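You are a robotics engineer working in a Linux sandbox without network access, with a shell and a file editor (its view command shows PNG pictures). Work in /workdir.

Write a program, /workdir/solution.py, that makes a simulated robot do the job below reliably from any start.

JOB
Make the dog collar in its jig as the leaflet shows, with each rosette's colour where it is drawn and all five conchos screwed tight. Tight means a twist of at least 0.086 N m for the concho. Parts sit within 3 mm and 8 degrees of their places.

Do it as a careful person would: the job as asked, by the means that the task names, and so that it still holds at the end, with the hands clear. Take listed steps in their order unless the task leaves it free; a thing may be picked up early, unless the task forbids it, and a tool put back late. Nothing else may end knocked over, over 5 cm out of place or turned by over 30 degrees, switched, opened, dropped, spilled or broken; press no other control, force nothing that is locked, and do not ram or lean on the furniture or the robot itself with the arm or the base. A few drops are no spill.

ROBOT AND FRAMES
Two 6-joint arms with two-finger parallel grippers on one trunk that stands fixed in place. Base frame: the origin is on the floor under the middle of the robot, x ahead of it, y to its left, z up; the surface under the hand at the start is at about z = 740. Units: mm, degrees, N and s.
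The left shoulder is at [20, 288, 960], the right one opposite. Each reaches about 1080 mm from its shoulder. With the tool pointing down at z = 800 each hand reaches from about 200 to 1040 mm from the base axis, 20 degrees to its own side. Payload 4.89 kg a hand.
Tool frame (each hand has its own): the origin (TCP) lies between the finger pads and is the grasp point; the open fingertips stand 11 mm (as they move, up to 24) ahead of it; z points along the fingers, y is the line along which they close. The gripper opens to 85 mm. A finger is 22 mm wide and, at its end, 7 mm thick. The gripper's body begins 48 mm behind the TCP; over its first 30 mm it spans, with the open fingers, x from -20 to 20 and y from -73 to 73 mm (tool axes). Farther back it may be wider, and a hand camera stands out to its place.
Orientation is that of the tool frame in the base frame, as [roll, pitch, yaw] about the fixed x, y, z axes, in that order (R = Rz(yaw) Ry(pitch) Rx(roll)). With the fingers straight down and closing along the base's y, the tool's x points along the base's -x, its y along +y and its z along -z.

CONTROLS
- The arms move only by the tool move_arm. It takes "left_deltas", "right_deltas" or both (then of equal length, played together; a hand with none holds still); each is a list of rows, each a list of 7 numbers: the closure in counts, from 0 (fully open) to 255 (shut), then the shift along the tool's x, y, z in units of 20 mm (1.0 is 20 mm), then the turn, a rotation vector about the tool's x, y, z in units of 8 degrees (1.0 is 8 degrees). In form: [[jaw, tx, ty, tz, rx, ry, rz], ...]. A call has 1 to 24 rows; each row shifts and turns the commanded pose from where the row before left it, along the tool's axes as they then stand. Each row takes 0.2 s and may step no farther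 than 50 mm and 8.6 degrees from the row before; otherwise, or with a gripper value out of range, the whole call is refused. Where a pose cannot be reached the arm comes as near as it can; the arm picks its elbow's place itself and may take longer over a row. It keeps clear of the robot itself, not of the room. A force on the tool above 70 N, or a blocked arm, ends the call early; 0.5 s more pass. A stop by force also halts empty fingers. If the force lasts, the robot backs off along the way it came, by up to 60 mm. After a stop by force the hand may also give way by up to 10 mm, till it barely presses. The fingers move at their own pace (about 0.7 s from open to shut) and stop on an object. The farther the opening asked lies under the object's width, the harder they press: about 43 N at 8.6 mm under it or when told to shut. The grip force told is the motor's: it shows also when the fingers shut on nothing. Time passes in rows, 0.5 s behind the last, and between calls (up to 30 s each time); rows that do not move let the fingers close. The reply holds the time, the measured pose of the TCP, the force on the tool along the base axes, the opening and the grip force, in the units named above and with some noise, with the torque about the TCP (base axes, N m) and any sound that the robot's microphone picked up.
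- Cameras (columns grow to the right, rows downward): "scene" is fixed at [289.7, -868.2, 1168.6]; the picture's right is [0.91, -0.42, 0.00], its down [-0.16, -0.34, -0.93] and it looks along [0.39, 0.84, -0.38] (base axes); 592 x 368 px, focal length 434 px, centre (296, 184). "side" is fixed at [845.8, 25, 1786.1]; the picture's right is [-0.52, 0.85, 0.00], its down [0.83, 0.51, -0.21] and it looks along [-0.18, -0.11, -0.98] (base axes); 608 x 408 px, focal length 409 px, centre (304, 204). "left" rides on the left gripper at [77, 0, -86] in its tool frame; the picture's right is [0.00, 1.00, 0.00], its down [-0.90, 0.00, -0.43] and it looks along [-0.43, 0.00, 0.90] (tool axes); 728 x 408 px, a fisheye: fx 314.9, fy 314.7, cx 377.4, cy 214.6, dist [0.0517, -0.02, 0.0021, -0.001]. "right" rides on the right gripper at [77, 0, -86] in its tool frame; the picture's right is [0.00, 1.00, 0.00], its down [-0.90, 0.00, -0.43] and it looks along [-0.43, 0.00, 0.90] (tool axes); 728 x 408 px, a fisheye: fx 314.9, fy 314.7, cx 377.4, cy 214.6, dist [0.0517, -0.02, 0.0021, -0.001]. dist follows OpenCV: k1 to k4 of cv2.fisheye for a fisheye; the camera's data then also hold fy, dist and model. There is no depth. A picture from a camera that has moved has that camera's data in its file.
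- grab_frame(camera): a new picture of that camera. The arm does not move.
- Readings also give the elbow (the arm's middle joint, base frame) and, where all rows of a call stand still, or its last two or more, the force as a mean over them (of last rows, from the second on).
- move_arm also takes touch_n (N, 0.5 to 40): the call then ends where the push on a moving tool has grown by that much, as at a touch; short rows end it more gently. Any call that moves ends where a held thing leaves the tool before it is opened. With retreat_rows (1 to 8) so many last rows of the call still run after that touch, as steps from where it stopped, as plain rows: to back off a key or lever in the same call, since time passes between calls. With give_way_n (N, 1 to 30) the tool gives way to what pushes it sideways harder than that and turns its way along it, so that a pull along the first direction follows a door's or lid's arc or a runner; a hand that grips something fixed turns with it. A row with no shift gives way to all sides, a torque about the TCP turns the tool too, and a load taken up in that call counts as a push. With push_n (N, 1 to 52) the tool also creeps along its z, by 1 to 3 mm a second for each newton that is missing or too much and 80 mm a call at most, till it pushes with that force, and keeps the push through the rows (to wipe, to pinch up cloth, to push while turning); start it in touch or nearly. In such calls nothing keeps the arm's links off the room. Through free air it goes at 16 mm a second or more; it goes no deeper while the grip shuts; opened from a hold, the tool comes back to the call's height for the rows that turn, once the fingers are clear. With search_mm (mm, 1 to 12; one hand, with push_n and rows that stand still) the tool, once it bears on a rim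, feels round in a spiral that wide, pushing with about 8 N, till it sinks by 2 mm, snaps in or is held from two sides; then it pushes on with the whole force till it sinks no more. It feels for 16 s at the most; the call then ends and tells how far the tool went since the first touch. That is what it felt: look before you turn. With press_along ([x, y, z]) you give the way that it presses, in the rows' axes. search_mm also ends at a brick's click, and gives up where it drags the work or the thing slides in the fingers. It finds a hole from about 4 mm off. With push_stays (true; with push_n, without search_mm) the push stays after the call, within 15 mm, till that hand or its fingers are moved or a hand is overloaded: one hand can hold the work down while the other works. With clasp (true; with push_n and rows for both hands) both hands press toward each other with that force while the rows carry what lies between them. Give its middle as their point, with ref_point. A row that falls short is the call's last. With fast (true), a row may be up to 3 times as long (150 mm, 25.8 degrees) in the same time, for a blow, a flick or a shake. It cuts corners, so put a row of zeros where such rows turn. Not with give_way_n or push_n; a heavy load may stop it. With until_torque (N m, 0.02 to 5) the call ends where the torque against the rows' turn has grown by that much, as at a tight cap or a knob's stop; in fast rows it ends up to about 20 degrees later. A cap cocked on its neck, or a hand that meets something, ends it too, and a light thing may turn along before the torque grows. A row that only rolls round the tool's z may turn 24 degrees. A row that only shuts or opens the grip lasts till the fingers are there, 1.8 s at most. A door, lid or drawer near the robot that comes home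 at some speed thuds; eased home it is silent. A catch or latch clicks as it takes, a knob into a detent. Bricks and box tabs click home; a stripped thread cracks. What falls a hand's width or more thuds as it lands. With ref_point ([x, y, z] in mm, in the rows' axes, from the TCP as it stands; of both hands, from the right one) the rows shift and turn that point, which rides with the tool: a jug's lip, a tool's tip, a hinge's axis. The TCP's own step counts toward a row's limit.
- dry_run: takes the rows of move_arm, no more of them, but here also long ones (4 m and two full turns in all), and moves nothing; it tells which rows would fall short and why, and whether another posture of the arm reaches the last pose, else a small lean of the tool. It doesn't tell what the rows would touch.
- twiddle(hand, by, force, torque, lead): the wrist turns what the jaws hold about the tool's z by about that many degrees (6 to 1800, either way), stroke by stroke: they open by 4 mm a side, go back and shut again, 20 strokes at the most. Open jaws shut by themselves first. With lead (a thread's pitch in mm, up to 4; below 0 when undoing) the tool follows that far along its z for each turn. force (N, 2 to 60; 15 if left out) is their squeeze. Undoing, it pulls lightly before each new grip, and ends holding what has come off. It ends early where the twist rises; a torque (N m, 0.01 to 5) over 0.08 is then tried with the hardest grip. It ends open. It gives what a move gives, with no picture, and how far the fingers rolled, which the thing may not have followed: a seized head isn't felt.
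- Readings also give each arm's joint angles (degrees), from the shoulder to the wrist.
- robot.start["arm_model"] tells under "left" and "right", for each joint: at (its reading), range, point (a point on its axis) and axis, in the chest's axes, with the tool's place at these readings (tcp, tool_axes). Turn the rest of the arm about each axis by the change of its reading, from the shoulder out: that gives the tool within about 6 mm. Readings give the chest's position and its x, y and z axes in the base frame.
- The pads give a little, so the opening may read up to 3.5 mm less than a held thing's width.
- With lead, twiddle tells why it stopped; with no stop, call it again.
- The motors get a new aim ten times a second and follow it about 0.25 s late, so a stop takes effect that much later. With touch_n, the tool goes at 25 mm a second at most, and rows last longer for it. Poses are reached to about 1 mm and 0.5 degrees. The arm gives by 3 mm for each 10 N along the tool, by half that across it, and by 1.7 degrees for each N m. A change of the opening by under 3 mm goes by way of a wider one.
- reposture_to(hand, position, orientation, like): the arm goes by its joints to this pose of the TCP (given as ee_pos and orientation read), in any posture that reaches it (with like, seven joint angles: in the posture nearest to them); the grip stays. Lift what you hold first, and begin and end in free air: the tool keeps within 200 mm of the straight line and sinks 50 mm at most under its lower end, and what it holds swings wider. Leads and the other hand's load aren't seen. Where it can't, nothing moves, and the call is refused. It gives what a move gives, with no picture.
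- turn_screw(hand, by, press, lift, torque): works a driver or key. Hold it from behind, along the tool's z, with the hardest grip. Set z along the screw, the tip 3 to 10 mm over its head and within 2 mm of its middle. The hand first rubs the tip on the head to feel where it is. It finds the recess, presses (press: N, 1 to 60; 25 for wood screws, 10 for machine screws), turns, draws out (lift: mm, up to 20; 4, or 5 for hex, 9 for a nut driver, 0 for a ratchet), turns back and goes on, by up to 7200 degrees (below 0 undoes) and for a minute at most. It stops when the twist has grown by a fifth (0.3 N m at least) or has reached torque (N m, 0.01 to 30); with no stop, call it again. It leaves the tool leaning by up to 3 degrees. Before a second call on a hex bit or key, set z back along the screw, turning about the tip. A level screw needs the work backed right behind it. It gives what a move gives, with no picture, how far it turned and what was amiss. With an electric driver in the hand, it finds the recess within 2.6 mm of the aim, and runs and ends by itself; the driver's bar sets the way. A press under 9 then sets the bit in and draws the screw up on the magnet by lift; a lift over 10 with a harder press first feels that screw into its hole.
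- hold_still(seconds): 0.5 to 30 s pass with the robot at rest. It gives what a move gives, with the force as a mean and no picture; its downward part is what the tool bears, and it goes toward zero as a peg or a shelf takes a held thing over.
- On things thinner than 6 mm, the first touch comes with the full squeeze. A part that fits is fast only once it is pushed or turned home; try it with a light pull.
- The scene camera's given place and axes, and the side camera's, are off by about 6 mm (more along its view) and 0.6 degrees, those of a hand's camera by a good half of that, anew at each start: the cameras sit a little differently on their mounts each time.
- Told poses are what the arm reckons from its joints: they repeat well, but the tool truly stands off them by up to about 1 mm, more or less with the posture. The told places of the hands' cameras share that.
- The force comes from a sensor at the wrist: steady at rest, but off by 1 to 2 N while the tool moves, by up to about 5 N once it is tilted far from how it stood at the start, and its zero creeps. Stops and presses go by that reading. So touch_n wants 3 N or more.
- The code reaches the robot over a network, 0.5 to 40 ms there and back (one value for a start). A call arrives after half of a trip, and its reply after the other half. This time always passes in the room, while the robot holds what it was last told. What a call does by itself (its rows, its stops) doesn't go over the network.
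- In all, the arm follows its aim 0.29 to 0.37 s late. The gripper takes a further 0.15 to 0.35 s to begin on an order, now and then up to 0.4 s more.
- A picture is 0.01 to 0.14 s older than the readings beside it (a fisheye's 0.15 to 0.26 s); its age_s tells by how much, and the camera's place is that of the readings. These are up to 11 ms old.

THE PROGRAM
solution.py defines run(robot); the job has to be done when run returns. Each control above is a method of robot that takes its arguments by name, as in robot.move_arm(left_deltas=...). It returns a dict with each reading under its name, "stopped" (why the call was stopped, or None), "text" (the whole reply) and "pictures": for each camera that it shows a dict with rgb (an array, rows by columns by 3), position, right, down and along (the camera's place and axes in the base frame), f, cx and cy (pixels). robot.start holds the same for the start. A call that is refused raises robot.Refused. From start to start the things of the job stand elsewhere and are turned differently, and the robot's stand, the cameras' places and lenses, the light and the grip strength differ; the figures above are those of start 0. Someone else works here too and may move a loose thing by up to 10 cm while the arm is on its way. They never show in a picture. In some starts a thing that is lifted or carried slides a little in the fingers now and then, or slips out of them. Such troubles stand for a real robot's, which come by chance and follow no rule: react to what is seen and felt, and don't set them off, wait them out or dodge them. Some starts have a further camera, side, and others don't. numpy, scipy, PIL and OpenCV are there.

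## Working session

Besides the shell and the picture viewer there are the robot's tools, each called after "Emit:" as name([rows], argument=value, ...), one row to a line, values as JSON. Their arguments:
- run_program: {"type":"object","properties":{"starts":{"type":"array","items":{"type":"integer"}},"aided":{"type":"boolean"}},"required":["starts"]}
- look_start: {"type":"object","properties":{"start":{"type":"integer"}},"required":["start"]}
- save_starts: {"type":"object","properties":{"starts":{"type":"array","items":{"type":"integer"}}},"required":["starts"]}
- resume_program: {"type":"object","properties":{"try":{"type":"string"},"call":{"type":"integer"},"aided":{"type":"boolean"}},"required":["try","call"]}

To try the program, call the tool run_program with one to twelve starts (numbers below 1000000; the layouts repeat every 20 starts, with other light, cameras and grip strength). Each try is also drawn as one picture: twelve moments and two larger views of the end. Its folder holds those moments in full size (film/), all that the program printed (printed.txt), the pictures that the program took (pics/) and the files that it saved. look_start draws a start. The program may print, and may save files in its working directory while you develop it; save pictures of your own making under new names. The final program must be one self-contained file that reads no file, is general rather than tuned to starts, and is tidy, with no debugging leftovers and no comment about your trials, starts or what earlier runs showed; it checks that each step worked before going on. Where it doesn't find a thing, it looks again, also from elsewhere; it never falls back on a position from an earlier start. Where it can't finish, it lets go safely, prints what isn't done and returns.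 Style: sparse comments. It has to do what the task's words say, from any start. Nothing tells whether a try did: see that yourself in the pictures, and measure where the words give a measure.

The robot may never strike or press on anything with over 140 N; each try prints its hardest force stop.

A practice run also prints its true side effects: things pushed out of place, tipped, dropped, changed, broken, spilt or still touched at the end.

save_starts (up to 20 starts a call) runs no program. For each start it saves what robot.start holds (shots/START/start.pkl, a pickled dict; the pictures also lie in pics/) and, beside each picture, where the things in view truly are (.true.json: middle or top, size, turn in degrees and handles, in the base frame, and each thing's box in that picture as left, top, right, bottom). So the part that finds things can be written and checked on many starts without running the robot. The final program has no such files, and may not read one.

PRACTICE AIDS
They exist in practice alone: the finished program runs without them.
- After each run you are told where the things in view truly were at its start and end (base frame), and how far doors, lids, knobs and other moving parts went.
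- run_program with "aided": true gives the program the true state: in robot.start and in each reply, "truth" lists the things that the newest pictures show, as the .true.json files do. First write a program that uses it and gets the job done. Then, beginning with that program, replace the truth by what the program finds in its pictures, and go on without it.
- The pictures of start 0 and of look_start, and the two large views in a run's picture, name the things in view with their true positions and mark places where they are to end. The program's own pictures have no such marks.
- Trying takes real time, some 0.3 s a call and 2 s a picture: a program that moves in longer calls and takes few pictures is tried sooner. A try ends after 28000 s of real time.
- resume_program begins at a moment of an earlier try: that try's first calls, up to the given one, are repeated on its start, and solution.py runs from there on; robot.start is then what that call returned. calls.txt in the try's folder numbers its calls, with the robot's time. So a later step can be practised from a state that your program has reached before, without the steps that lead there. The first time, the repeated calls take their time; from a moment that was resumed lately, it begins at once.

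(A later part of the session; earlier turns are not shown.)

View /workdir/v/a.png

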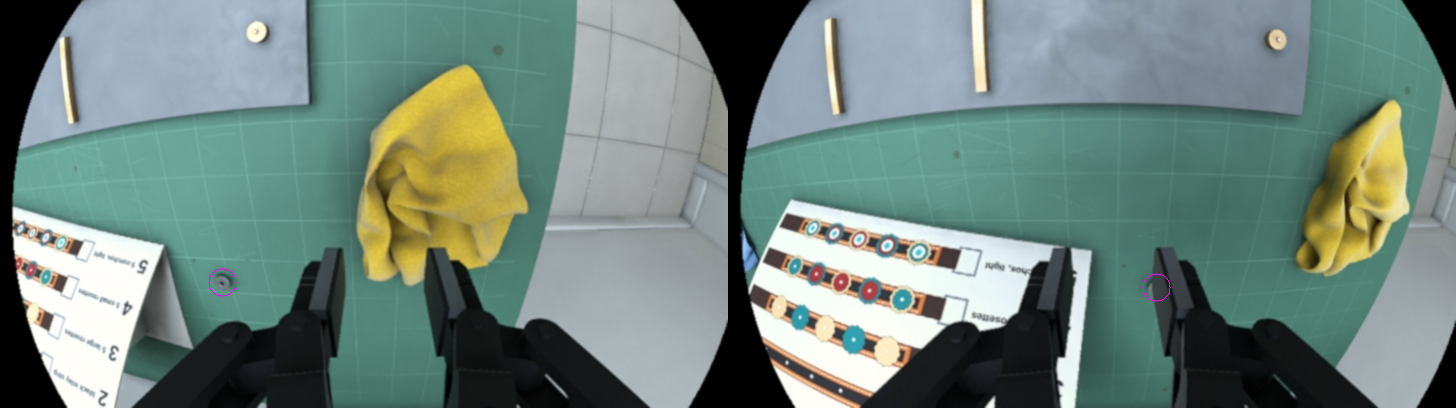

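```bash
cd /workdir && cat src/p1.py
```

```text
"""Assemble the concho dog collar in its jig, with the two hand cameras and touch.

Places are in mm in the bench frame, which each arm measures for itself: the origin is on
the board under the middle post, x points away from the robot, y runs along the posts.
"""
import math
from collections import namedtuple
from contextlib import suppress
from itertools import cycle

import cv2
import numpy as np
from scipy.optimize import least_squares
from scipy.spatial.transform import Rotation as Rot

UP = np.array([0.0, 0.0, 1.0])
LEVEL = Rot.identity()
TABLE, AHEAD = 740.0, 535.0
CAMERA_ARM = 77.0
CLEAR_Z = 75.0

# The board, the jig and the parts.
BOARD_X, BOARD_Y, MAT_Z = (-70.0, 180.0), 370.0, -12.0
JIG_X, JIG_Y, JIG_Z = 27.5, 215.0, 16.0
POSTS, POST_TOP = (-112.0, -56.0, 0.0, 56.0, 112.0), 33.2
PEG_Z, REST_Z, HOLE_Z = 9.0, 10.0, 13.0
REST_X, REST_Y, GAPS = (65.0, 165.0), 78.0, (-140.0, -28.0, 28.0, 140.0)
STONE_Z, RIM_Z, THREAD_Z = 8.6, 3.0, 30.4
STROKE, SEATING_TURN, TIGHT = 115.0, 800.0, 0.086
HUES = {"cream": -56, "teal": 181, "red": -4, "orange": -40, "green": 207}

# seat: the underside's height in the collar; grip: the fingertips' height over the underside;
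# rest: a strip's x on its rests; backdrop: an x where its holes stand out against what is below.
Part = namedtuple("Part", "name width thick seat grip length rest backdrop", defaults=[None] * 3)
FACE = Part("face strap", 28.0, 3.5, 15.8, -2.5, 290.0, 85.0, 45.0)
INLAY = Part("inlay strip", 15.0, 2.0, 19.3, -2.5, 276.0, 145.0, 22.0)
LARGE = Part("large rosette", 40.0, 3.5, 21.3, -2.0)
SMALL = Part("small rosette", 30.0, 3.0, 24.8, -2.0)
CONCHO = Part("concho", 22.0, 9.5, 27.8, 1.5)

# The leaflet's colours, post by post.
PATTERN = {LARGE: ("cream", "teal", "cream", "teal", "cream"),
           SMALL: ("teal", "red", "red", "red", "teal")}

# Where a camera looks down from to survey its half of the bench.
PEG_STATIONS = ((-35, 295),)
NEAR_STATIONS = ((-92, 90), (-92, 330), (118, 330), (118, 90))
FAR_STATIONS = ((-170, 160), (-170, 430), (10, 430), (150, 430), (150, 190), (10, 190), (10, 20))

Spot = namedtuple("Spot", "at width contrast spread")
Lead = namedtuple("Lead", "at score part colour")


class Pose(namedtuple("Pose", "at turn")):
    def __mul__(self, other):
        return Pose(self.at + self.turn.apply(other.at), self.turn * other.turn)

    def inv(self):
        return Pose(-self.turn.inv().apply(self.at), self.turn.inv())

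    def along(self, x=0.0, y=0.0, z=0.0):
        return Pose(self.at + self.turn.apply([x, y, z]), self.turn)


class Trouble(Exception):
    """A step did not work out."""


def about(axis, degrees):
    return Rot.from_euler(axis, degrees, degrees=True)


def down(yaw=0.0, lean=0.0):
    """Fingers down. At yaw 0 the camera is on the robot's side; a positive lean lowers it."""
    return about("z", yaw) * about("y", 180.0 - lean)


def heading(turn):
    x, y, _ = turn.apply([0, 1, 0])
    return math.degrees(math.atan2(-x, y))


def tilt(turn):
    return math.degrees(math.acos(np.clip(turn.apply(UP)[2], -1, 1)))


def wrap(angle, period):
    return (angle + period / 2) % period - period / 2


def downhill(turn):
    """The direction in which a tilted part's face slopes down."""
    x, y, _ = turn.apply(UP)
    return math.degrees(math.atan2(y, x))


def apart(a, b):
    return math.hypot(a[0] - b[0], a[1] - b[1])


def raised(point, z):
    return np.array([point[0], point[1], z], float)


def fingertip(opening):
    """How far the fingertips stand ahead of the TCP."""
    return 24.0 + 57.15 * (math.sqrt(1 - (opening / 114.3 - 0.1028) ** 2) - 0.9947)


def on_board(points, margin=0.0):
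    x, y = points[..., 0], points[..., 1]
    return (x > BOARD_X[0] - margin) & (x < BOARD_X[1] + margin) & (abs(y) < BOARD_Y + margin)


def on_jig(points, margin=0.0):
    return (abs(points[..., 0]) < JIG_X + margin) & (abs(points[..., 1]) < JIG_Y + margin)


def ground(point):
    return JIG_Z if on_jig(point) else 0.0 if on_board(point) else MAT_Z


def between_rests(point):
    return REST_X[0] < point[0] < REST_X[1] and abs(point[1]) < REST_Y


def span(half, step):
    return np.arange(-round(half / step), round(half / step) + 1) * step


def circle(count):
    angles = np.arange(count) * 2 * np.pi / count
    return np.column_stack([np.cos(angles), np.sin(angles), np.zeros(count)])


# ---------------------------------------------------------------- pictures

def camera_axes(picture):
    return Rot.from_matrix(np.column_stack([picture[k] for k in ("right", "down", "along")]))


class Patch:
    """What a view shows at a grid of points: log lightness and, as a complex number, colour."""

    def __init__(self, view, points):
        self.points = points
        pixels = view.pixels(points).astype(np.float32)
        rgb = cv2.remap(view.rgb, pixels, None, cv2.INTER_CUBIC).clip(0, 255)
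        logs = np.log(rgb + 10)
        self.light, self.red = logs.mean(-1), rgb[..., 0]
        unclipped = ((5.56 - self.light) / 0.08).clip(0, 1)
        self.chroma = logs[..., 0] - logs[..., 1] + 1j * (logs[..., 2] - logs[..., 1]) - unclipped * view.grey
        framed = ((pixels > 2) & (pixels < np.array(view.rgb.shape[1::-1]) - 3)).all(-1)
        lit = np.linalg.norm((pixels - view.middle) / view.focal, axis=-1) < 1.13
        self.seen = framed & lit & ~view.hidden(points)

    def within(self, reach):
        rows, columns = self.seen.shape
        return np.linalg.norm(self.points - self.points[rows // 2, columns // 2], axis=-1) <= reach

    def tint(self, colour):
        """How strongly a colour shows. Strong light bleaches cream, in the end to white."""
        turned = self.chroma * np.exp(-1j * math.radians(HUES[colour]))
        tint = (turned.real - 2 * abs(turned.imag)).clip(0)
        if colour == "cream":
            unbleached = tint * np.interp(self.red, (180, 230), (1, 3)) + np.interp(self.red, (238, 250), (0, 0.3))
            tint = np.maximum(tint, unbleached.clip(0, 0.3))
        return tint.astype(np.float32)

    def shows(self, colour):
        return self.tint(colour) > 0.12

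    def paint(self, colour):
        """Tint on a linear scale, where blur does not shift an edge."""
        return self.tint(colour) * np.exp(self.light)

    def layers(self):
        shine = np.exp(self.light)
        return [shine, shine * self.chroma.real, shine * self.chroma.imag]

    def blackness(self):
        return (-self.light - abs(self.chroma)).astype(np.float32)

    def between_rails(self):
        """Low on narrow bright lines, such as the sides of the jig."""
        return -cv2.morphologyEx(self.light, cv2.MORPH_TOPHAT, np.ones((11, 11), np.uint8))


class View:
    """A fisheye picture together with the pose of the hand that took it."""

    def __init__(self, picture, arm):
        self.rgb = cv2.GaussianBlur(picture["rgb"].astype(np.float32), (0, 0), 0.6)
        self.focal = np.array([picture["f"], picture["fy"]])
        self.middle = np.array([picture["cx"], picture["cy"]])
        self.dist = [*picture["dist"][::-1], 1.0]
        self.tool, self.opening = arm.pose, arm.opening
        self.told = Pose(arm.pose.at, arm.bench.turn.inv() * camera_axes(picture))
        self.place(arm.mount)
        self.grey = arm.grey
        board = self.plan([np.mean(BOARD_X), 0, 0], (120, 360), 6)
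        bare = board.seen & ~on_jig(board.points, 15) & (abs(board.chroma) < 0.3)
        if bare.sum() > 50:
            self.grey += complex(np.median(board.chroma.real[bare]), np.median(board.chroma.imag[bare]))

    def place(self, mount):
        """Set the camera by its offset from the TCP and the error of its told axes."""
        self.eye, turn = self.told * Pose(mount[:3], Rot.from_rotvec(mount[3:], degrees=True))
        self.axes = turn.as_matrix()

    def pixels(self, points):
        local = (points - self.eye) @ self.axes
        radial = np.hypot(local[..., 0], local[..., 1]) + 1e-9
        angle = np.arctan2(radial, local[..., 2]).clip(0, 1.7)
        scale = angle * np.polyval(self.dist, angle ** 2) / radial
        return local[..., :2] * scale[..., None] * self.focal + self.middle

    def hidden(self, points):
        """Whether the gripper stands between the camera and the points."""
        axes = self.tool.turn.as_matrix()
        eye = (self.eye - self.tool.at) @ axes
        rays = (points - self.eye) @ axes
        hidden = np.zeros(points.shape[:-1], bool)
        for face in (12.0, -12.0):
            share = (face - eye[0]) / np.minimum(rays[..., 0], -1e-6)
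            y, z = abs(eye[1] + share * rays[..., 1]), eye[2] + share * rays[..., 2]
            beside = y - self.opening / 2
            finger = (beside > -0.5) & (z < fingertip(self.opening) + 3) & ((beside < 22) | (z < -15))
            hidden |= (share < 1) & (finger | (z < -45))
        return hidden

    def plan(self, centre, half, step, turn=LEVEL):
        """A rectified patch round a point; rows run along x, columns along y."""
        half_x, half_y = np.broadcast_to(half, 2)
        ex, ey, _ = turn.as_matrix().T
        return Patch(self, centre + span(half_x, step)[:, None, None] * ex
                     + span(half_y, step)[:, None] * ey)

    def onto(self, points, centre, normal=UP):
        """Slide points along their lines of sight onto a plane."""
        rays = points - self.eye
        return self.eye + rays * (((centre - self.eye) @ normal) / (rays @ normal))[..., None]


def ring_mean(image, step, inner, outer, sector=None):
    x, y = np.meshgrid(span(outer, step), span(outer, step))
    kernel = (np.hypot(x, y) >= inner) & (np.hypot(x, y) <= outer)
    if sector is not None:
        kernel &= abs(wrap(np.degrees(np.arctan2(y, x)) - sector, 360)) <= 22.5
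    kernel = kernel.astype(np.float32) / kernel.sum()
    return cv2.filter2D(image.astype(np.float32), -1, kernel, borderType=cv2.BORDER_REPLICATE)


def peak(patch, score, allowed=True):
    index = np.unravel_index(np.where(allowed, score, -np.inf).argmax(), score.shape)
    return patch.points[index], float(score[index])


def peaks(patch, score, least, gap):
    found = []
    score = np.where(patch.seen, score, -np.inf)
    while score.max() > least:
        found.append(peak(patch, score))
        score[np.linalg.norm(patch.points - found[-1][0], axis=-1) < gap] = -np.inf
    return found


def find_spot(view, guess, radius, layers, search, turn=LEVEL):
    """The round patch near a guess that differs most from its surround, or None."""
    step = radius / 12
    patch = view.plan(guess, search + 2 * radius, step, turn)
    image = np.dstack(layers(patch))
    around, squares = (np.atleast_3d(ring_mean(a, step, 1.3 * radius, 1.8 * radius)) for a in (image, image ** 2))
    change = np.atleast_3d(ring_mean(image, step, 0, 0.8 * radius)) - around
    score = np.linalg.norm(change, axis=-1) - 1.5 * np.sqrt((squares - around ** 2).sum(-1).clip(0))
    at, _ = peak(patch, score, patch.within(search))
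    for _ in range(3):
        patch = view.plan(at, 2 * radius, step, turn)
        image = np.dstack(layers(patch))
        reach = np.linalg.norm(patch.points - at, axis=-1) / radius
        outside = np.median(image[abs(reach - 1.55) < 0.25], axis=0)
        change = np.median(image[reach < 0.6], axis=0) - outside
        if not change.any() or patch.seen[reach < 1].mean() < 0.9:
            return None
        share = (image - outside) @ change / (change @ change)
        weight = (3 * share - 1).clip(0, 1) * (reach < 1.5)
        at = np.tensordot(weight, patch.points, 2) / weight.sum()
    if (share[abs(reach - 1.65) < 0.2] > 0.6).mean() > 0.1:
        return None
    spread = np.cov(patch.points.reshape(-1, 3).T, aweights=weight.ravel())
    return Spot(at, 2 * step * math.sqrt(weight.sum() / np.pi), change, spread)


def crossing(views, points):
    """The point nearest to the lines of sight through the points, and by how much they miss it."""
    rays = [(p - v.eye) / np.linalg.norm(p - v.eye) for v, p in zip(views, points)]
    across = [np.eye(3) - np.outer(ray, ray) for ray in rays]
    at = np.linalg.solve(sum(across), sum(m @ v.eye for m, v in zip(across, views)))
    return at, max(np.linalg.norm(m @ (at - v.eye)) for m, v in zip(across, views))


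def steepest(profiles, places):
    """Where each profile falls fastest, and how fast."""
    slopes = -np.gradient(cv2.GaussianBlur(profiles.astype(np.float32), (9, 1), 1.5), axis=1)
    best = slopes.argmax(1)
    return places[best], slopes[np.arange(len(best)), best]


# ---------------------------------------------------------------- strips and posts

def leather(part):
    return (lambda patch: patch.paint("orange") / 120) if part is FACE else Patch.blackness


def find_bar(view, centre, search, feature, width, length, least):
    """The best straight bar of a feature whose middle is near a point, or None."""
    step, best = 2.0, (least, None)
    patch = view.plan(centre, search + length / 2, step)
    image, seen = feature(patch), patch.seen.astype(np.float32)
    middle = (len(image) - 1) / 2
    near = patch.within(search)
    side, piece = round((width / 2 + 5) / step), round(length / 6 / step)
    for yaw in range(-90, 90, 2):
        warp = cv2.getRotationMatrix2D((middle, middle), -yaw, 1)
        turned, clear = (cv2.warpAffine(a, warp, image.shape) for a in (image, seen))
        core, flank = cv2.blur(turned, (1, round(0.3 * width / step) * 2 + 1)), cv2.blur(turned, (3, 3))
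        edge = (core - np.maximum(np.roll(flank, side, 0), np.roll(flank, -side, 0))).clip(0, 4 * least)
        edge[cv2.blur(clear, (3, 2 * side + 1)) < 0.9] = 0
        mean = cv2.blur(edge, (piece, 1))
        pieces = np.sort([np.roll(mean, round(k * piece), 1) for k in np.arange(-2.5, 3)], axis=0)
        score = cv2.blur(edge, (round(length / 2 / step) * 2 + 1, 3)) * (pieces[1] > least) * near
        row, column = np.unravel_index(score.argmax(), score.shape)
        if score[row, column] > best[0]:
            turn = about("z", yaw)
            at = centre + turn.apply([(row - middle) * step, (column - middle) * step, 0])
            best = (score[row, column], Pose(at, turn))
    return best[1]


def fit_strip(view, part, pose):
    """Fit a strip's edges and ends; its apparent length gives its height. None if it is not there."""
    at, turn = pose
    stations, sides = np.linspace(-0.42, 0.42, 15) * part.length, np.array([[1], [-1]])
    for reach in (22.0, 5.0):
        across, along = span(part.width / 2 + 6, 0.25), span(part.length / 2 + reach, 0.25)
        image = leather(part)(view.plan(at, (across[-1], along[-1]), 0.25, turn))
        profiles = np.array([image[:, abs(along - s) < 5].mean(1) for s in stations])
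        outer = across > part.width / 2 - 6
        edges, falls = np.stack([steepest(profiles[:, ::side][:, outer], across[outer]) for side in (1, -1)], 1)
        plus, minus = np.median(edges, axis=1)
        line = least_squares(lambda p: (np.polyval(p[:2], stations) + sides * (p[2] - edges)).ravel(),
                             [0, (plus - minus) / 2, (plus + minus) / 2], loss="cauchy", f_scale=0.3)
        spine = image[abs(across - line.x[1]) < 0.3 * part.width].mean(0)
        outer = along > part.length / 2 - reach
        ends, _ = steepest(np.array([spine[outer], spine[::-1][outer]]), along[outer])
        at = at + turn.apply([line.x[1], (ends[0] - ends[1]) / 2, 0])
        turn = turn * about("z", -math.degrees(line.x[0]))
        at = view.eye + (at - view.eye) * part.length / ends.sum()
    straight = ((abs(line.fun.reshape(2, -1)) < 0.7) & (falls > 0.012)).mean(1)
    fits = straight.mean() > 0.6 and straight.min() > 0.3 and 0.7 < 2 * line.x[2] / part.width < 1.2
    return Pose(at, turn) if fits else None


def find_hole(view, guess, search, turn=LEVEL):
    spot = find_spot(view, guess, 2.8, Patch.layers, search, turn)
    round_hole = spot and 4 < spot.width < 7 and np.trace(spot.spread) < 0.15 * spot.width ** 2
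    return spot.at if round_hole and np.linalg.norm(spot.contrast) > 6 else None


def fit_held_strip(view, pose):
    """The pose of a strip in the hand, from its holes. The fingers leave it free to slide and pitch."""
    holes = {y: find_hole(view, pose.along(y=y).at, 14, pose.turn) for y in POSTS}
    holes = {y: at for y, at in holes.items() if at is not None and abs(at[0] - pose.along(y=y).at[0]) < 2}
    if not holes:
        return None
    seen, layout = np.array(list(holes.values())), np.outer(list(holes), [0, 1, 0])
    trust = (seen - view.eye)[:, 2] ** 2 / ((seen - view.eye) ** 2).sum(1)

    def moved(p):
        return pose * Pose([0, p[0], p[1]], about("x", p[2]))

    def misfit(p, stiffness):
        at, turn = moved(p)
        gaps = (view.onto(seen, at, turn.apply(UP)) - at - turn.apply(layout)) @ turn.apply([0, 1, 0])
        return np.r_[gaps * trust, stiffness * p * [0.1, 1, 1]]

    fit = least_squares(misfit, np.zeros(3), args=(3.0,))
    if abs(fit.fun).max() > 0.7:
        fit = least_squares(misfit, fit.x, args=(0.03,))
    return moved(fit.x) if abs(fit.fun).max() < 1 and abs(fit.x[1]) < 4 else None


def find_post(view, guess, search):
    """The top of a post that is seen from above, by its concentric edges, or None."""
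    step = 0.1
    patch = view.plan(guess, search + 5, step)
    layers = np.dstack([patch.light, 0.6 * patch.chroma.real, 0.6 * patch.chroma.imag])
    detail = cv2.GaussianBlur(layers, (0, 0), 2) - cv2.GaussianBlur(layers, (0, 0), 15)
    rows, columns = np.gradient(detail, step, axis=(0, 1))
    energy = (rows ** 2 + columns ** 2).sum(-1)
    edges, busy = ((rows + 1j * columns) ** 2).sum(-1) / (energy + 0.04), energy / (energy + 0.04)
    around = span(3.6, step)[:, None] + 1j * span(3.6, step)
    rings = np.interp(abs(around), (0.8, 1.6, 2.4, 3.6), (0, 1, 1, 0)) * np.exp(2j * np.angle(around))
    rings /= abs(rings).sum()
    score = cv2.filter2D(edges.real, -1, rings.real) + cv2.filter2D(edges.imag, -1, rings.imag)
    score += (ring_mean(busy, step, 0, 2.8) - ring_mean(busy, step, 3.8, 5)) / 2
    at, score = peak(patch, score, patch.within(search))
    return at if score > 0.33 else None


def find_post_row(view, jig):
    """The middle of the five posts, near that of the jig."""
    patch = view.plan(raised(jig.at, POST_TOP), (14, 190), 0.5, jig.turn)
    shine = np.exp(patch.light)
    score = ring_mean(shine, 0.5, 0, 1.7) - ring_mean(shine, 0.5, 2.3, 3.0)
    widened = cv2.dilate(score, np.ones((7, 17), np.uint8))
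    comb = np.sort([np.roll(widened, round(y / 0.5), 1) for y in POSTS], axis=0)
    return peak(patch, comb[0] + comb[1] + score / 10, abs(span(190, 0.5)) < 70)[0]


# ---------------------------------------------------------------- rosettes

def spot_rosettes(view):
    patch = view.plan(raised(view.eye, REST_Z) + [60, 0, 0], (170, 240), 1.0)
    leads = []
    for part, colours in PATTERN.items():
        for colour in sorted(set(colours)):
            inner, outer, beyond = (ring_mean(patch.shows(colour), 1, a * part.width, b * part.width)
                                    for a, b in ((0.15, 0.3), (0.3, 0.43), (0.6, 0.7)))
            found = peaks(patch, np.minimum(inner, outer) - 1.5 * beyond, 0.4, part.width)
            leads += [Lead(at, score, part, colour) for at, score in found if at[0] < BOARD_X[1] + 70]
    return leads


def fit_rosette(views, part, colour, pose, stiffness=0.0):
    """Fit a rosette's scalloped outline; the result has a petal on its x axis. None if it is not there."""
    spokes, radius = circle(96), 0.474 * part.width
    at, turn = pose
    for reach in (7.0, 3.5, 2.5):
        radii, edges = radius + span(reach, 0.15), []
        for view in views:
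            patch = Patch(view, at + turn.apply(spokes)[:, None] * radii[:, None])
            found, _ = steepest(patch.paint(colour), radii)
            beyond, tint = radii - found[:, None], patch.tint(colour)
            inner = (tint * (beyond < -0.5)).sum(1) / (beyond < -0.5).sum(1).clip(1)
            outer = (tint * (beyond > 0.5)).sum(1) / (beyond > 0.5).sum(1).clip(1)
            good = (inner > 0.12) & (outer < 0.6 * inner) & (patch.seen | (abs(beyond) > 1)).all(1)
            edges.append((at + turn.apply(spokes) * found[:, None])[good])
        if min(map(len, edges)) < 25:
            return None

        def moved(p):
            return Pose(pose.at + p[:3], pose.turn * about("xy", p[3:5]))

        def misfit(p):
            centre, axes = moved(p)
            gaps = [stiffness * p[2:3], (0.02 + stiffness / 3) * p[3:5], 2 * p[7:]]
            for view, points in zip(views, edges):
                flat = axes.inv().apply(view.onto(points, centre, axes.apply(UP)) - centre)
                sight = axes.inv().apply(centre - view.eye)
                angle, reached = np.arctan2(flat[:, 1], flat[:, 0]), np.hypot(flat[:, 0], flat[:, 1])
                wall = 0.2 * part.thick * abs(flat @ sight / reached / sight[2])
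                scallops = p[5] * np.cos(12 * angle) + p[6] * np.sin(12 * angle)
                gaps.append(reached - radius - p[7] - wall - scallops)
            return np.concatenate(gaps)

        fit = least_squares(misfit, np.zeros(8), loss="soft_l1", f_scale=0.3)
        at, turn = moved(fit.x)
    if (abs(fit.fun) < 0.8).mean() < 0.7 or math.hypot(*fit.x[5:7]) < 0.008 * part.width:
        return None
    return Pose(at, turn * about("z", math.degrees(math.atan2(fit.x[6], fit.x[5])) / 12))


def shows_rosette(view, part, colour, pose):
    rings = circle(24)[:, None] * np.array([0.2, 0.28, 0.36])[:, None] * part.width
    return Patch(view, pose.at + rings @ pose.turn.as_matrix().T).shows(colour).mean() > 0.85


def locate_rosette(views, part, colour, lead):
    """Fit a rosette that may lie higher than thought, or lean on something."""
    for turn in [LEVEL] + [about("yz", (35, yaw)) for yaw in range(0, 360, 60)]:
        for z in (REST_Z, JIG_Z + 8, ground(lead)):
            rosette = fit_rosette(views, part, colour, Pose(raised(lead, z), turn))
            rosette = rosette and fit_rosette(views, part, colour, rosette)
            if rosette and shows_rosette(views[0], part, colour, rosette):
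                return rosette
    return None


# ---------------------------------------------------------------- conchos

def find_stone(view, guess, search):
    spot = find_spot(view, guess, 4.3, lambda patch: [patch.tint("teal")], search)
    return spot if spot and 3 < spot.width < 11.5 and spot.contrast[0] > 0.1 else None


def rim_score(patch, step):
    """How well a grey disc of a concho's size stands out at each point."""
    layers = (patch.light, 2 * patch.chroma.real, 2 * patch.chroma.imag)
    gradients = [np.gradient(cv2.GaussianBlur(a.astype(np.float32), (0, 0), 0.5 / step), step) for a in layers]
    sectors = []
    for sector in range(0, 360, 45):
        sin, cos = math.sin(math.radians(sector)), math.cos(math.radians(sector))
        edge = np.sqrt(sum((sin * rows + cos * columns) ** 2 for rows, columns in gradients))
        sectors.append(ring_mean(edge, step, 10.0, 11.5, sector) - ring_mean(edge, step, 14.0, 16.0, sector))
    colourful = ring_mean(abs(patch.chroma), step, 6, 9)
    return np.sort(sectors, axis=0)[1:5].mean(0) * ((0.2 - colourful) / 0.1).clip(0, 1)


def spot_conchos(view):
    """Likely conchos with a score each; those that show their stone score over 1."""
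    patch = view.plan(raised(view.eye, 0) + [55, 0, 0], (135, 190), 0.75)
    teal = patch.tint("teal")
    stones = ring_mean(teal, 0.75, 0, 3) - 2 * ring_mean(teal, 0.75, 7, 11)
    found = [(at, 1 + score) for at, score in peaks(patch, stones, 0.08, 15)]
    found += [(at, score) for at, score in peaks(patch, rim_score(patch, 0.75), 0.03, 15)
              if all(apart(at, stone) > 15 for stone, _ in found)]
    leads = []
    for at, score in found:
        around = Patch(view, at + circle(32)[:, None] * np.array([16.0, 20.0, 24.0])[:, None])
        floor = (around.tint("green") > 0.1) | on_board(around.points, 8)
        metal = Patch(view, at + circle(24)[:, None] * np.array([6.5, 8.0, 9.5])[:, None])
        at = view.onto(at, raised(at, ground(at) + STONE_Z))
        rosette = on_jig(at, 10) and np.percentile(abs(metal.chroma), 75) > 0.25
        if floor.mean() > 0.6 and around.seen.mean() > 0.7 and not rosette:
            leads.append(Lead(at, score, CONCHO, "silver"))
    return leads


def facing(views, stones):
    """How a concho is turned, from how foreshortened its stone looks in the views."""
    def misfit(turn):
        normal, total = turn.apply(UP), 0.0
        for view, stone in zip(views, stones):
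            ray = stone.at - view.eye
            flatten = np.eye(3) - np.outer(ray / ray[2], UP)
            shape = flatten @ (np.eye(3) - 0.93 * np.outer(normal, normal)) @ flatten.T
            gap = np.linalg.norm(shape / np.trace(shape) - stone.spread / np.trace(stone.spread))
            total += math.sqrt(gap + 0.05) + 0.002 * stone.width * normal @ ray / np.linalg.norm(ray)
        return total

    return min((about("yz", (lean, yaw)) for lean in range(0, 91, 10) for yaw in range(-180, 180, 5)), key=misfit)


def fit_concho(views, guess):
    """A concho's middle and turn, from a view from above and slanting ones. None if there is none."""
    floor = ground(guess)
    patch = views[0].plan(raised(guess, floor + RIM_Z), 30, 0.3)
    rim, score = peak(patch, rim_score(patch, 0.3), patch.within(14))
    sights = [(view, stone) for view in views if (stone := find_stone(view, guess, 14))]
    if len(sights) >= 2:
        views, stones = zip(*sights)
        at, miss = crossing(views, [stone.at for stone in stones])
        if miss < 2.5 and at[2] > floor + 3:
            turn = facing(views, stones)
            if score > 0.06 and apart(at, rim) < (3 if tilt(turn) < 25 else 1.5):
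                at, turn = raised(rim, at[2]), LEVEL
            return Pose(at, turn if tilt(turn) > 25 else LEVEL).along(z=CONCHO.thick / 2 - STONE_Z)
    if score < 0.1:
        return None
    upright = any(apart(view.onto(stone.at, raised(rim, floor + STONE_Z)), rim) < 2.5 for view, stone in sights)
    return Pose(raised(rim, floor + CONCHO.thick / 2), LEVEL if upright else about("x", 180))


def free_grips(view, at, floor, width, yaws, shifts):
    """Each yaw with its best shift along the tool's x, those with most room for the fingers first."""
    step, radius = 0.5, width / 2
    patch = view.plan(raised(at, floor + 6), radius + 28, step)
    outside = ~patch.within(radius + 2) & ~on_jig(patch.points) & patch.seen
    coloured = (abs(patch.chroma) > 0.2) & (patch.tint("green") < 0.05)
    things = (coloured | (patch.light > np.median(patch.light) + 0.4)) & outside
    things = cv2.morphologyEx(things.astype(np.uint8), cv2.MORPH_OPEN, np.ones((5, 5), np.uint8)) > 0
    things |= (on_board(patch.points) & (floor < -4)) | (on_jig(patch.points) & (floor < JIG_Z - 4))
    for y in POSTS:
        things |= np.hypot(patch.points[..., 0], patch.points[..., 1] - y) < CONCHO.width / 2
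    room = step * (cv2.distanceTransform((~things).astype(np.uint8), cv2.DIST_L2, 5).clip(0, 10)
                   - cv2.distanceTransform(things.astype(np.uint8), cv2.DIST_L2, 5).clip(0, 20))
    fingers = np.array([[x, sign * (radius + y), 0] for x in span(11, 2.75) for y in (1, 6, 11) for sign in (-1, 1)])

    def merit(grip):
        cells = down(grip[0]).apply(fingers + [grip[1], 0, 0]) / step + len(room) // 2
        cells = cells.round().astype(int)
        return room[cells[:, 0], cells[:, 1]].min() - 0.35 * abs(grip[1]) - abs(grip[0]) / 100

    return sorted((max(((yaw, shift) for shift in shifts), key=merit) for yaw in yaws), key=merit, reverse=True)
```

```bash
cd /workdir && sed -n 1,420p src/p2.py
```

```text
# ---------------------------------------------------------------- arms

class Arm:
    """One arm with its hand camera, steered in the bench frame."""

    def __init__(self, robot, side):
        self.robot, self.side, self.sign = robot, side, 1 if side == "left" else -1
        self.bench = Pose(np.array([AHEAD, 0.0, TABLE - MAT_Z]), LEVEL)
        self.jaw, self.load, self.grey, self.stopped = 0.0, None, 0j, None
        self.spare_places = cycle([np.array([x, 35.0 * self.sign, 0]) for x in (REST_X[0] + 25, REST_X[1] - 25)])
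        self.read(robot.start)
        self.resync()
        picture = robot.start["pictures"][side]
        offset = np.subtract(picture["position"], robot.start[f"{side}_ee_pos"])
        self.mount = np.r_[camera_axes(picture).inv().apply(offset), 0, 0, 0]

    def read(self, reply):
        turn = Rot.from_euler("xyz", reply[f"{self.side}_orientation"], degrees=True)
        self.pose = self.bench.inv() * Pose(np.array(reply[f"{self.side}_ee_pos"]), turn)
        self.opening = reply[f"{self.side}_opening"]
        self.twist = reply[f"{self.side}_ft_torque"][2]

    def rebase(self, frame):
        self.bench = self.bench * frame
        self.pose, self.aim = frame.inv() * self.pose, frame.inv() * self.aim

    def resync(self):
        self.aim, self.samples = self.pose, 1

    def learn(self):
        """Rows add to a commanded pose that is not told; track it by where the hand ends up."""
        self.samples = min(self.samples + 1, 3)
        shift, turn = self.aim.inv() * self.pose
        self.aim = self.aim * Pose(shift / self.samples, Rot.from_rotvec(turn.as_rotvec() / self.samples))

    def send(self, steps, **options):
        """Play (shift, rotation vector) steps in the tool's axes. False if they were stopped."""
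        rows = [[self.jaw, *map(float, np.r_[shift / 20, turn / 8])] for shift, turn in steps]
        for first in range(0, len(rows), 24):
            reply = self.robot.move_arm(**{f"{self.side}_deltas": rows[first:first + 24]}, **options)
            self.read(reply)
            self.stopped = reply["stopped"]
            if self.stopped:
                self.resync()
                return False
        return True

    def follow(self, poses, step=45.0, **options):
        steps, last = [], self.aim
        for pose in poses:
            shift, turn = last.inv() * pose
            turn = turn.as_rotvec(degrees=True)
            count = 1 + int(max(np.linalg.norm(shift) / step, np.linalg.norm(turn) / 8))
            steps += [(Rot.from_rotvec(-turn * k / count, degrees=True).apply(shift / count), turn / count)
                      for k in range(count)]
            last = pose
        far = np.linalg.norm(last.at - self.aim.at) > 20
        if not self.send(steps, **options):
            return False
        self.aim = last
        if np.linalg.norm(self.pose.at - last.at) > 3:
            self.resync()
        elif far:
            self.learn()
        return True

    def move(self, *poses, step=45.0):
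        if not self.follow(poses, step):
            raise Trouble("the move was stopped" if self.holds() or not self.load else "it slipped out")

    def travel(self, at, turn):
        """Go up, across and down."""
        start, end = (raised(point, max(point[2], CLEAR_Z)) for point in (self.aim.at, at))
        midway = down((heading(self.aim.turn) + heading(turn)) / 2)
        self.move(Pose(start, self.aim.turn), Pose(start, self.aim.turn),
                  Pose((start + end) / 2, midway), Pose(end, turn), Pose(np.array(at, float), turn))

    def rise(self, height, step=15.0):
        self.move(Pose(self.aim.at + height * UP, self.aim.turn), step=step)

    def lower(self, z, step=2.0, force=4.0):
        """Go straight down to a height. False if something was touched first."""
        free = self.follow([Pose(raised(self.aim.at, z), self.aim.turn)], step, touch_n=force)
        if free and self.pose.at[2] > z + 5:
            raise Trouble("the arm does not reach")
        return free

    def reaches(self, pose):
        shift, turn = self.aim.inv() * pose
        row = [self.jaw, *map(float, np.r_[shift / 20, turn.as_rotvec(degrees=True) / 8])]
        return "fall short" not in self.robot.dry_run(**{f"{self.side}_deltas": [row]})["text"]

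    def settle(self, pose, angle):
        """Come to a pose from above, again and again until the joints stick close to it."""
        for k in range(6):
            offset = np.array([3.0 * (-1) ** k, 3.0 * (-1) ** (k // 2), 4.0])
            self.move(Pose(pose.at + offset, pose.turn * about("xyz", (1, 1, 1.5))), pose)
            self.rest()
            if apart(self.pose.at, pose.at) < 0.35 and abs(heading(self.pose.turn) - heading(pose.turn)) < angle:
                return
            self.learn()

    def roll(self, degrees, feed=0.0, **options):
        """Turn about the tool's z, clockwise from above."""
        count = 1 + int(abs(degrees) / 24)
        free = self.send([(UP * feed / count, UP * degrees / count)] * count, **options)
        if free:
            self.aim = Pose(raised(self.aim.at, self.pose.at[2]), self.aim.turn * about("z", degrees))
        return free

    def feel_for_hole(self):
        """Search round in a spiral under light pressure. True if the held part caught."""
        self.send([(0 * UP, 0 * UP)] * 3, push_n=4, search_mm=2)
        self.resync()
        return "two sides" in str(self.stopped)

    def drag(self, shift):
        """Press lightly on what is under the fingertips and draw it along."""
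        count = 1 + int(np.linalg.norm(shift) / 2)
        self.send([(self.aim.turn.inv().apply(shift) / count, 0 * UP)] * count, push_n=5)
        self.resync()

    def set_jaws(self, opening):
        self.jaw = 255 * (1 - min(opening, 85) / 85)
        self.send([(0 * UP, 0 * UP)])

    def holds(self):
        return self.load is not None and -5.5 < self.opening - self.load.width < 2.5

    def release(self):
        self.load = None
        self.set_jaws(self.opening + 10)

    def let_go(self):
        self.release()
        self.rise(max(5.0, CLEAR_Z - self.aim.at[2]))

    def rest(self):
        self.read(self.robot.hold_still(seconds=0.5))

    def look(self):
        self.rest()
        view = View(self.robot.grab_frame(camera=self.side)["pictures"][self.side], self)
        self.grey = view.grey
        return view

    def look_down_on(self, point, yaw=0.0, height=CLEAR_Z):
        self.travel(raised(point, height) + about("z", yaw).apply([CAMERA_ARM, 0, 0]), down(yaw))
        return self.look()

    def look_aslant(self, point, yaw=0.0):
        self.travel(raised(point, CLEAR_Z), down(yaw))
        return self.look()

    def park(self):
        home = self.bench.inv() * Pose(np.array([450.0, 530.0 * self.sign, 1050.0]), down())
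        if apart(self.pose.at, home.at) > 20:
            self.move(Pose(raised(self.aim.at, max(self.aim.at[2], 130)), self.aim.turn))
            self.travel(*home)


# ---------------------------------------------------------------- measuring the bench

def find_jig(arm, height):
    """Put the arm's bench frame on the jig."""
    for point in ((-100, 60), (-190, 220), (-190, -100), (20, 220), (20, -100)):
        view = arm.look_down_on(point, height=290)
        jig = find_bar(view, raised(point, JIG_Z) + [100, 0, 0], 170, Patch.between_rails, 36, 400, 0.09)
        if jig:
            view = arm.look_down_on(jig.at, heading(jig.turn), height)
            jig = find_bar(view, jig.at, 70, Patch.between_rails, 36, 400, 0.09)
        if jig:
            arm.rebase(Pose(raised(find_post_row(view, jig), 0), jig.turn))
            arm.rebase(measure_posts(arm, 0, search=12))
            return
    raise Trouble("the jig was not found")


def feel_height(arm):
    """Touch the strap in the jig, between two posts."""
    touch = JIG_Z + fingertip(0)
    arm.set_jaws(0)
    arm.travel([0, GAPS[2] * arm.sign, CLEAR_Z], down())
    if not arm.lower(touch - 20, 3.0):
        arm.rise(4)
        if not arm.lower(touch - 20, 0.7):
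            arm.rebase(Pose((arm.pose.at[2] - touch) * UP, LEVEL))
            arm.rise(30)
            return
    raise Trouble("the jig was not felt")


def calibrate(arm):
    """Find how the camera sits on the hand, from the face strap's holes."""
    arm.set_jaws(85)
    strap, views = find_strip(arm, FACE), []
    for x, z, yaw, lean in ((0, 120, 0, 0), (0, 45, 90, 0), (0, 45, 0, 25), (0, 45, -90, 0),
                            (30, 45, 0, -20), (-80, 50, 0, 0)):
        arm.travel(strap.at + [x, 0, z], down(yaw, lean))
        views.append(arm.look())
    start = state = np.concatenate([arm.mount] + [strap.along(y=y, z=1).at for y in POSTS])
    for search in (10, 3):
        sights = [(view, k, view.pixels(at)) for view in views for k, hole in enumerate(state[6:].reshape(5, 3))
                  if (at := find_hole(view, hole, search)) is not None]

        def misfit(p):
            for view in views:
                view.place(p[:6])
            gaps = [view.pixels(p[6:].reshape(5, 3)[k]) - pixel for view, k, pixel in sights]
            return np.concatenate(gaps + [0.01 * (p - start)])

        state = least_squares(misfit, state, loss="soft_l1", f_scale=0.3).x
        gaps = abs(misfit(state)[:2 * len(sights)])
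    if len(sights) < 15 or np.percentile(gaps, 85) > 0.6:
        raise Trouble("the camera could not be calibrated")
    error = HOLE_Z - np.median(state[8::3])
    arm.mount = state[:6] + np.r_[error * UP @ views[0].axes if abs(error) < 3 else 0 * UP, 0, 0, 0]


def measure_posts(arm, yaw, beside=0.0, search=5.0):
    """The pose of the row of posts, from its two ends."""
    ends = []
    for y in (POSTS[0], POSTS[-1]):
        for along, height in ((0, CLEAR_Z), (-5, CLEAR_Z + 10), (5, CLEAR_Z + 25)):
            end = find_post(arm.look_down_on((beside, y + along), yaw, height), np.array([0, y, POST_TOP]), search)
            if end is not None:
                ends.append(end)
                break
    if len(ends) < 2 or abs(apart(*ends) - (POSTS[-1] - POSTS[0])) > 2.5:
        raise Trouble("the posts were not seen")
    x, y, _ = ends[1] - ends[0]
    return Pose(raised(np.mean(ends, axis=0), 0), about("z", math.degrees(math.atan2(-x, y))))


def find_strip(arm, part, first=(70, 0)):
    """A strip's middle, wherever it lies."""
    for point in (first, (70, 0), (-50, 0), (30, 120), (30, -120), (140, 0), (-130, 0)):
        view = arm.look_down_on(point, height=110)
        bar = find_bar(view, raised(point, REST_Z + 3) + [40, 0, 0], 100, leather(part), part.width, part.length, 0.06)
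        strip = bar and fit_strip(view, part, bar)
        if bar and not (strip and abs(strip.at[1] - point[1]) < 20 and (on_rests(strip) or in_jig(part, strip))):
            view = arm.look_down_on((strip or bar).at, heading(bar.turn), 110)
            bar = strip or find_bar(view, bar.at, 40, leather(part), part.width, part.length, 0.06)
            strip = bar and fit_strip(view, part, bar) or strip
        if strip and MAT_Z - 4 < strip.at[2] < POST_TOP + 8:
            return strip
    raise Trouble(f"the {part.name} was not found")


def on_rests(strip):
    return REST_X[0] + 5 < strip.at[0] < REST_X[1] and abs(strip.at[1]) < 45 and abs(strip.at[2] - REST_Z - 1.5) < 3


def in_jig(part, strip):
    x, y, z = strip.at
    return abs(x) < 2.5 and abs(y) < 5 and z < part.seat + part.thick / 2 + 4 and abs(heading(strip.turn)) < 1.5


def sight_post(arm, y, yaw=0.0):
    """A view from right above a post, and the post's top. The bench frame follows a shifted board."""
    guess = np.array([0, y, POST_TOP])
    for height, search in ((CLEAR_Z - 6, 4.5), (CLEAR_Z + 5, 8), (CLEAR_Z + 15, 20), (CLEAR_Z, 4.5)):
        view = arm.look_down_on(guess, yaw, height)
        top = find_post(view, guess, search)
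        if top is not None and apart(top, guess) <= 2:
            return view, top
        if top is not None:
            arm.rebase(Pose(top - guess, LEVEL))
    raise Trouble("the post was not seen")


# ---------------------------------------------------------------- handling

def pick_up(arm, part, base, yaw, shift=0.0, margin=10.0, leans=(0, -6, -12)):
    """Grip a part whose underside is at base, lift it, and return its pose in the tool frame."""
    reach = fingertip(part.width)
    tips = raised(base.at, max(base.at[2] + part.grip, ground(base.at) - 2.5))
    grips = [Pose(tips, down(yaw, lean)).along(x=shift, z=-reach) for lean in leans]
    grip = next((grip for grip in grips if arm.reaches(grip)), grips[0])
    arm.set_jaws(part.width + margin)
    above = max(base.at[2] + part.thick, POST_TOP if on_jig(tips, 30) else REST_Z) + 7
    arm.travel(raised(grip.at, above + reach), grip.turn)
    arm.lower(grip.at[2])
    if arm.pose.at[2] - fingertip(arm.opening) > base.at[2] + max(0.5 * part.thick, 2.5):
        raise Trouble(f"the fingers found no room beside the {part.name}")
    return close_on(arm, part, base)


def close_on(arm, part, pose):
    arm.set_jaws(part.width - 11)
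    arm.load = part
    hold = arm.pose.inv() * pose
    if arm.holds():
        arm.rise(22)
    if not arm.holds():
        raise Trouble(f"the {part.name} is not in the fingers")
    return Pose(hold.at * [1, 0, 1], hold.turn)


def set_down(arm, place, yaw, lean=0.0):
    """Lower what is held until it bears on something, and let go."""
    reach = fingertip(arm.load.width)
    arm.travel(*Pose(place + 25 * UP, down(yaw, lean)).along(z=-reach))
    arm.lower(reach - 3, 1.5)
    arm.release()
    arm.rise(25)


def put_aside(arm):
    """Lay the held part where it can be gripped anew, and return the place."""
    strip = arm.load.rest
    place = np.array([strip, 0, REST_Z]) if strip else next(arm.spare_places)
    set_down(arm, place, -90 if strip else 0)
    return place


def thread(arm, hold, post, sink, least):
    """Lower the held part over its post by sink, or at least by least. False if it stays on top."""
    top = Pose(raised(post.at, POST_TOP), post.turn) * hold.inv()
    arm.travel(top.at + 7 * UP, top.turn)
    arm.settle(Pose(top.at + 2.5 * UP, top.turn), 0.15 if arm.load.length else 1.0)
    arm.lower(top.at[2] - sink, 1.3)
    if top.at[2] - arm.pose.at[2] < least:
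        arm.lower(top.at[2] - sink, 0.8, force=9)
    if not arm.holds():
        raise Trouble("it slipped out")
    if top.at[2] - arm.pose.at[2] < least:
        touched = max(top.at[2], arm.pose.at[2])
        caught = arm.feel_for_hole() or touched - arm.pose.at[2] > least
        # A concho may have taken the thread unfelt, and would lift the collar.
        if not caught and arm.load.name != CONCHO.name:
            arm.rise(12)
            return False
    arm.release()
    return True


def return_strip(arm, part, strip):
    """Take a fallen strip back to its rests or, where it cannot be gripped, draw it away from the jig."""
    offset = np.clip(min((gap - strip.at[1] for gap in GAPS), key=abs), -56, 56)
    base, yaw = strip.along(y=offset, z=-part.thick / 2), heading(strip.turn) - 90
    # Only the corners of leaning pads catch a thin strip that lies flat.
    lean = -7 if base.at[2] < ground(base.at) + 1.5 else 0
    try:
        pick_up(arm, part._replace(grip=-15), base, yaw, margin=4, leans=[lean])
    except Trouble:
        arm.let_go()
        outward = np.array([np.sign(base.at[0]), 0, 0])
        arm.set_jaws(0)
        arm.travel(raised(base.at + outward * (part.width / 2 - 1), CLEAR_Z - 5), down(yaw))
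        arm.lower(fingertip(0) + ground(base.at) - 2)
        arm.drag(outward * np.clip(REST_X[0] + 2 - part.width / 2 - abs(base.at[0]), 3, 46))
        arm.rise(25)
    else:
        set_down(arm, np.array([part.rest, offset, REST_Z]), -90, lean)


def lay_strip(arm, part):
    strip = find_strip(arm, part)
    for _ in range(4):
        if not (in_jig(part, strip) or on_rests(strip)):
            return_strip(arm, part, strip)
            strip = find_strip(arm, part)
    if on_rests(strip):
        row = measure_posts(arm, -90)
        base = Pose(raised(strip.at, REST_Z), strip.turn)
        hold = Pose(pick_up(arm, part, base, heading(strip.turn) - 90).at, down(-90).inv())
        for attempt in range(3):
            if attempt:
                row = measure_posts(arm, -90, beside=24)
            arm.travel([part.backdrop, 0, CLEAR_Z - 8], down(-90))
            seen = fit_held_strip(arm.look(), (arm.pose * hold).along(z=part.thick - 0.5))
            hold = arm.pose.inv() * seen.along(z=0.5 - part.thick) if seen else hold
            if thread(arm, hold, row, POST_TOP - part.seat + part.grip - 1.5, 4):
                break
        else:
            raise Trouble(f"the {part.name} does not go over the posts")
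        arm.rise(25)
        strip = find_strip(arm, part, first=(-50, 0))
    if not in_jig(part, strip):
        raise Trouble(f"the {part.name} is not in the jig")


def pick_rosette(arm, view, part, rosette, choice):
    """Grip a rosette. Its pose in the tool frame, or None if the grip is only good for putting it aside."""
    bottom = rosette.at[2] - part.thick / 2
    floor = min((PEG_Z, ground(rosette.at)), key=lambda z: abs(z - bottom))
    flat = tilt(rosette.turn) < 6 and abs(floor - bottom) < 2.5
    petal = wrap(heading(rosette.turn), 30)
    if tilt(rosette.turn) < 8:
        yaws = petal + np.outer((-1, 1), np.arange(22.5, 90, 15)).ravel()
    else:
        yaws = wrap(downhill(rosette.turn), 180) + span(12, 12)
    base = Pose(raised(rosette.at, floor if flat else bottom), about("z", petal))
    grips = free_grips(view, base.at, max(base.at[2] - 3, ground(base.at)), part.width, yaws, span(9, 4.5))
    yaw, shift = grips[choice % len(grips)]
    hold = pick_up(arm, part if flat else part._replace(grip=-6), base, yaw, shift)
    return hold if flat and abs(shift) < 5 and tilt(arm.pose.turn) > 177 else None


def place_rosette(arm, colour, hold, y):
    part = arm.load
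    view, post = sight_post(arm, y, heading(hold.turn.inv()))
    held = (arm.pose * hold).along(z=part.thick / 2)
    middle, seen = held.at, fit_rosette([view], part, colour, held, 3.0)
    if seen and np.linalg.norm(seen.at - middle) < 1.5 and tilt(seen.turn) < 8:
        middle = raised((seen.at + middle) / 2, middle[2])
    elif (hole := find_hole(view, middle + UP, 4)) is None or apart(hole, middle) > 2:
        raise Trouble(f"the {part.name} has shifted in the fingers")
    hold = arm.pose.inv() * Pose(middle - part.thick / 2 * UP, about("z", heading(seen.turn)) if seen else LEVEL)
    if not thread(arm, hold, Pose(post, LEVEL), POST_TOP - part.seat + part.grip - 1.2, 2.5):
        raise Trouble(f"the {part.name} does not go over its post")
    arm.rise(20)


def rosette_seated(arm, part, colour, y):
    """Whether the rosette shows round its post, and nothing is felt above the post's top."""
    arm.set_jaws(0)
```

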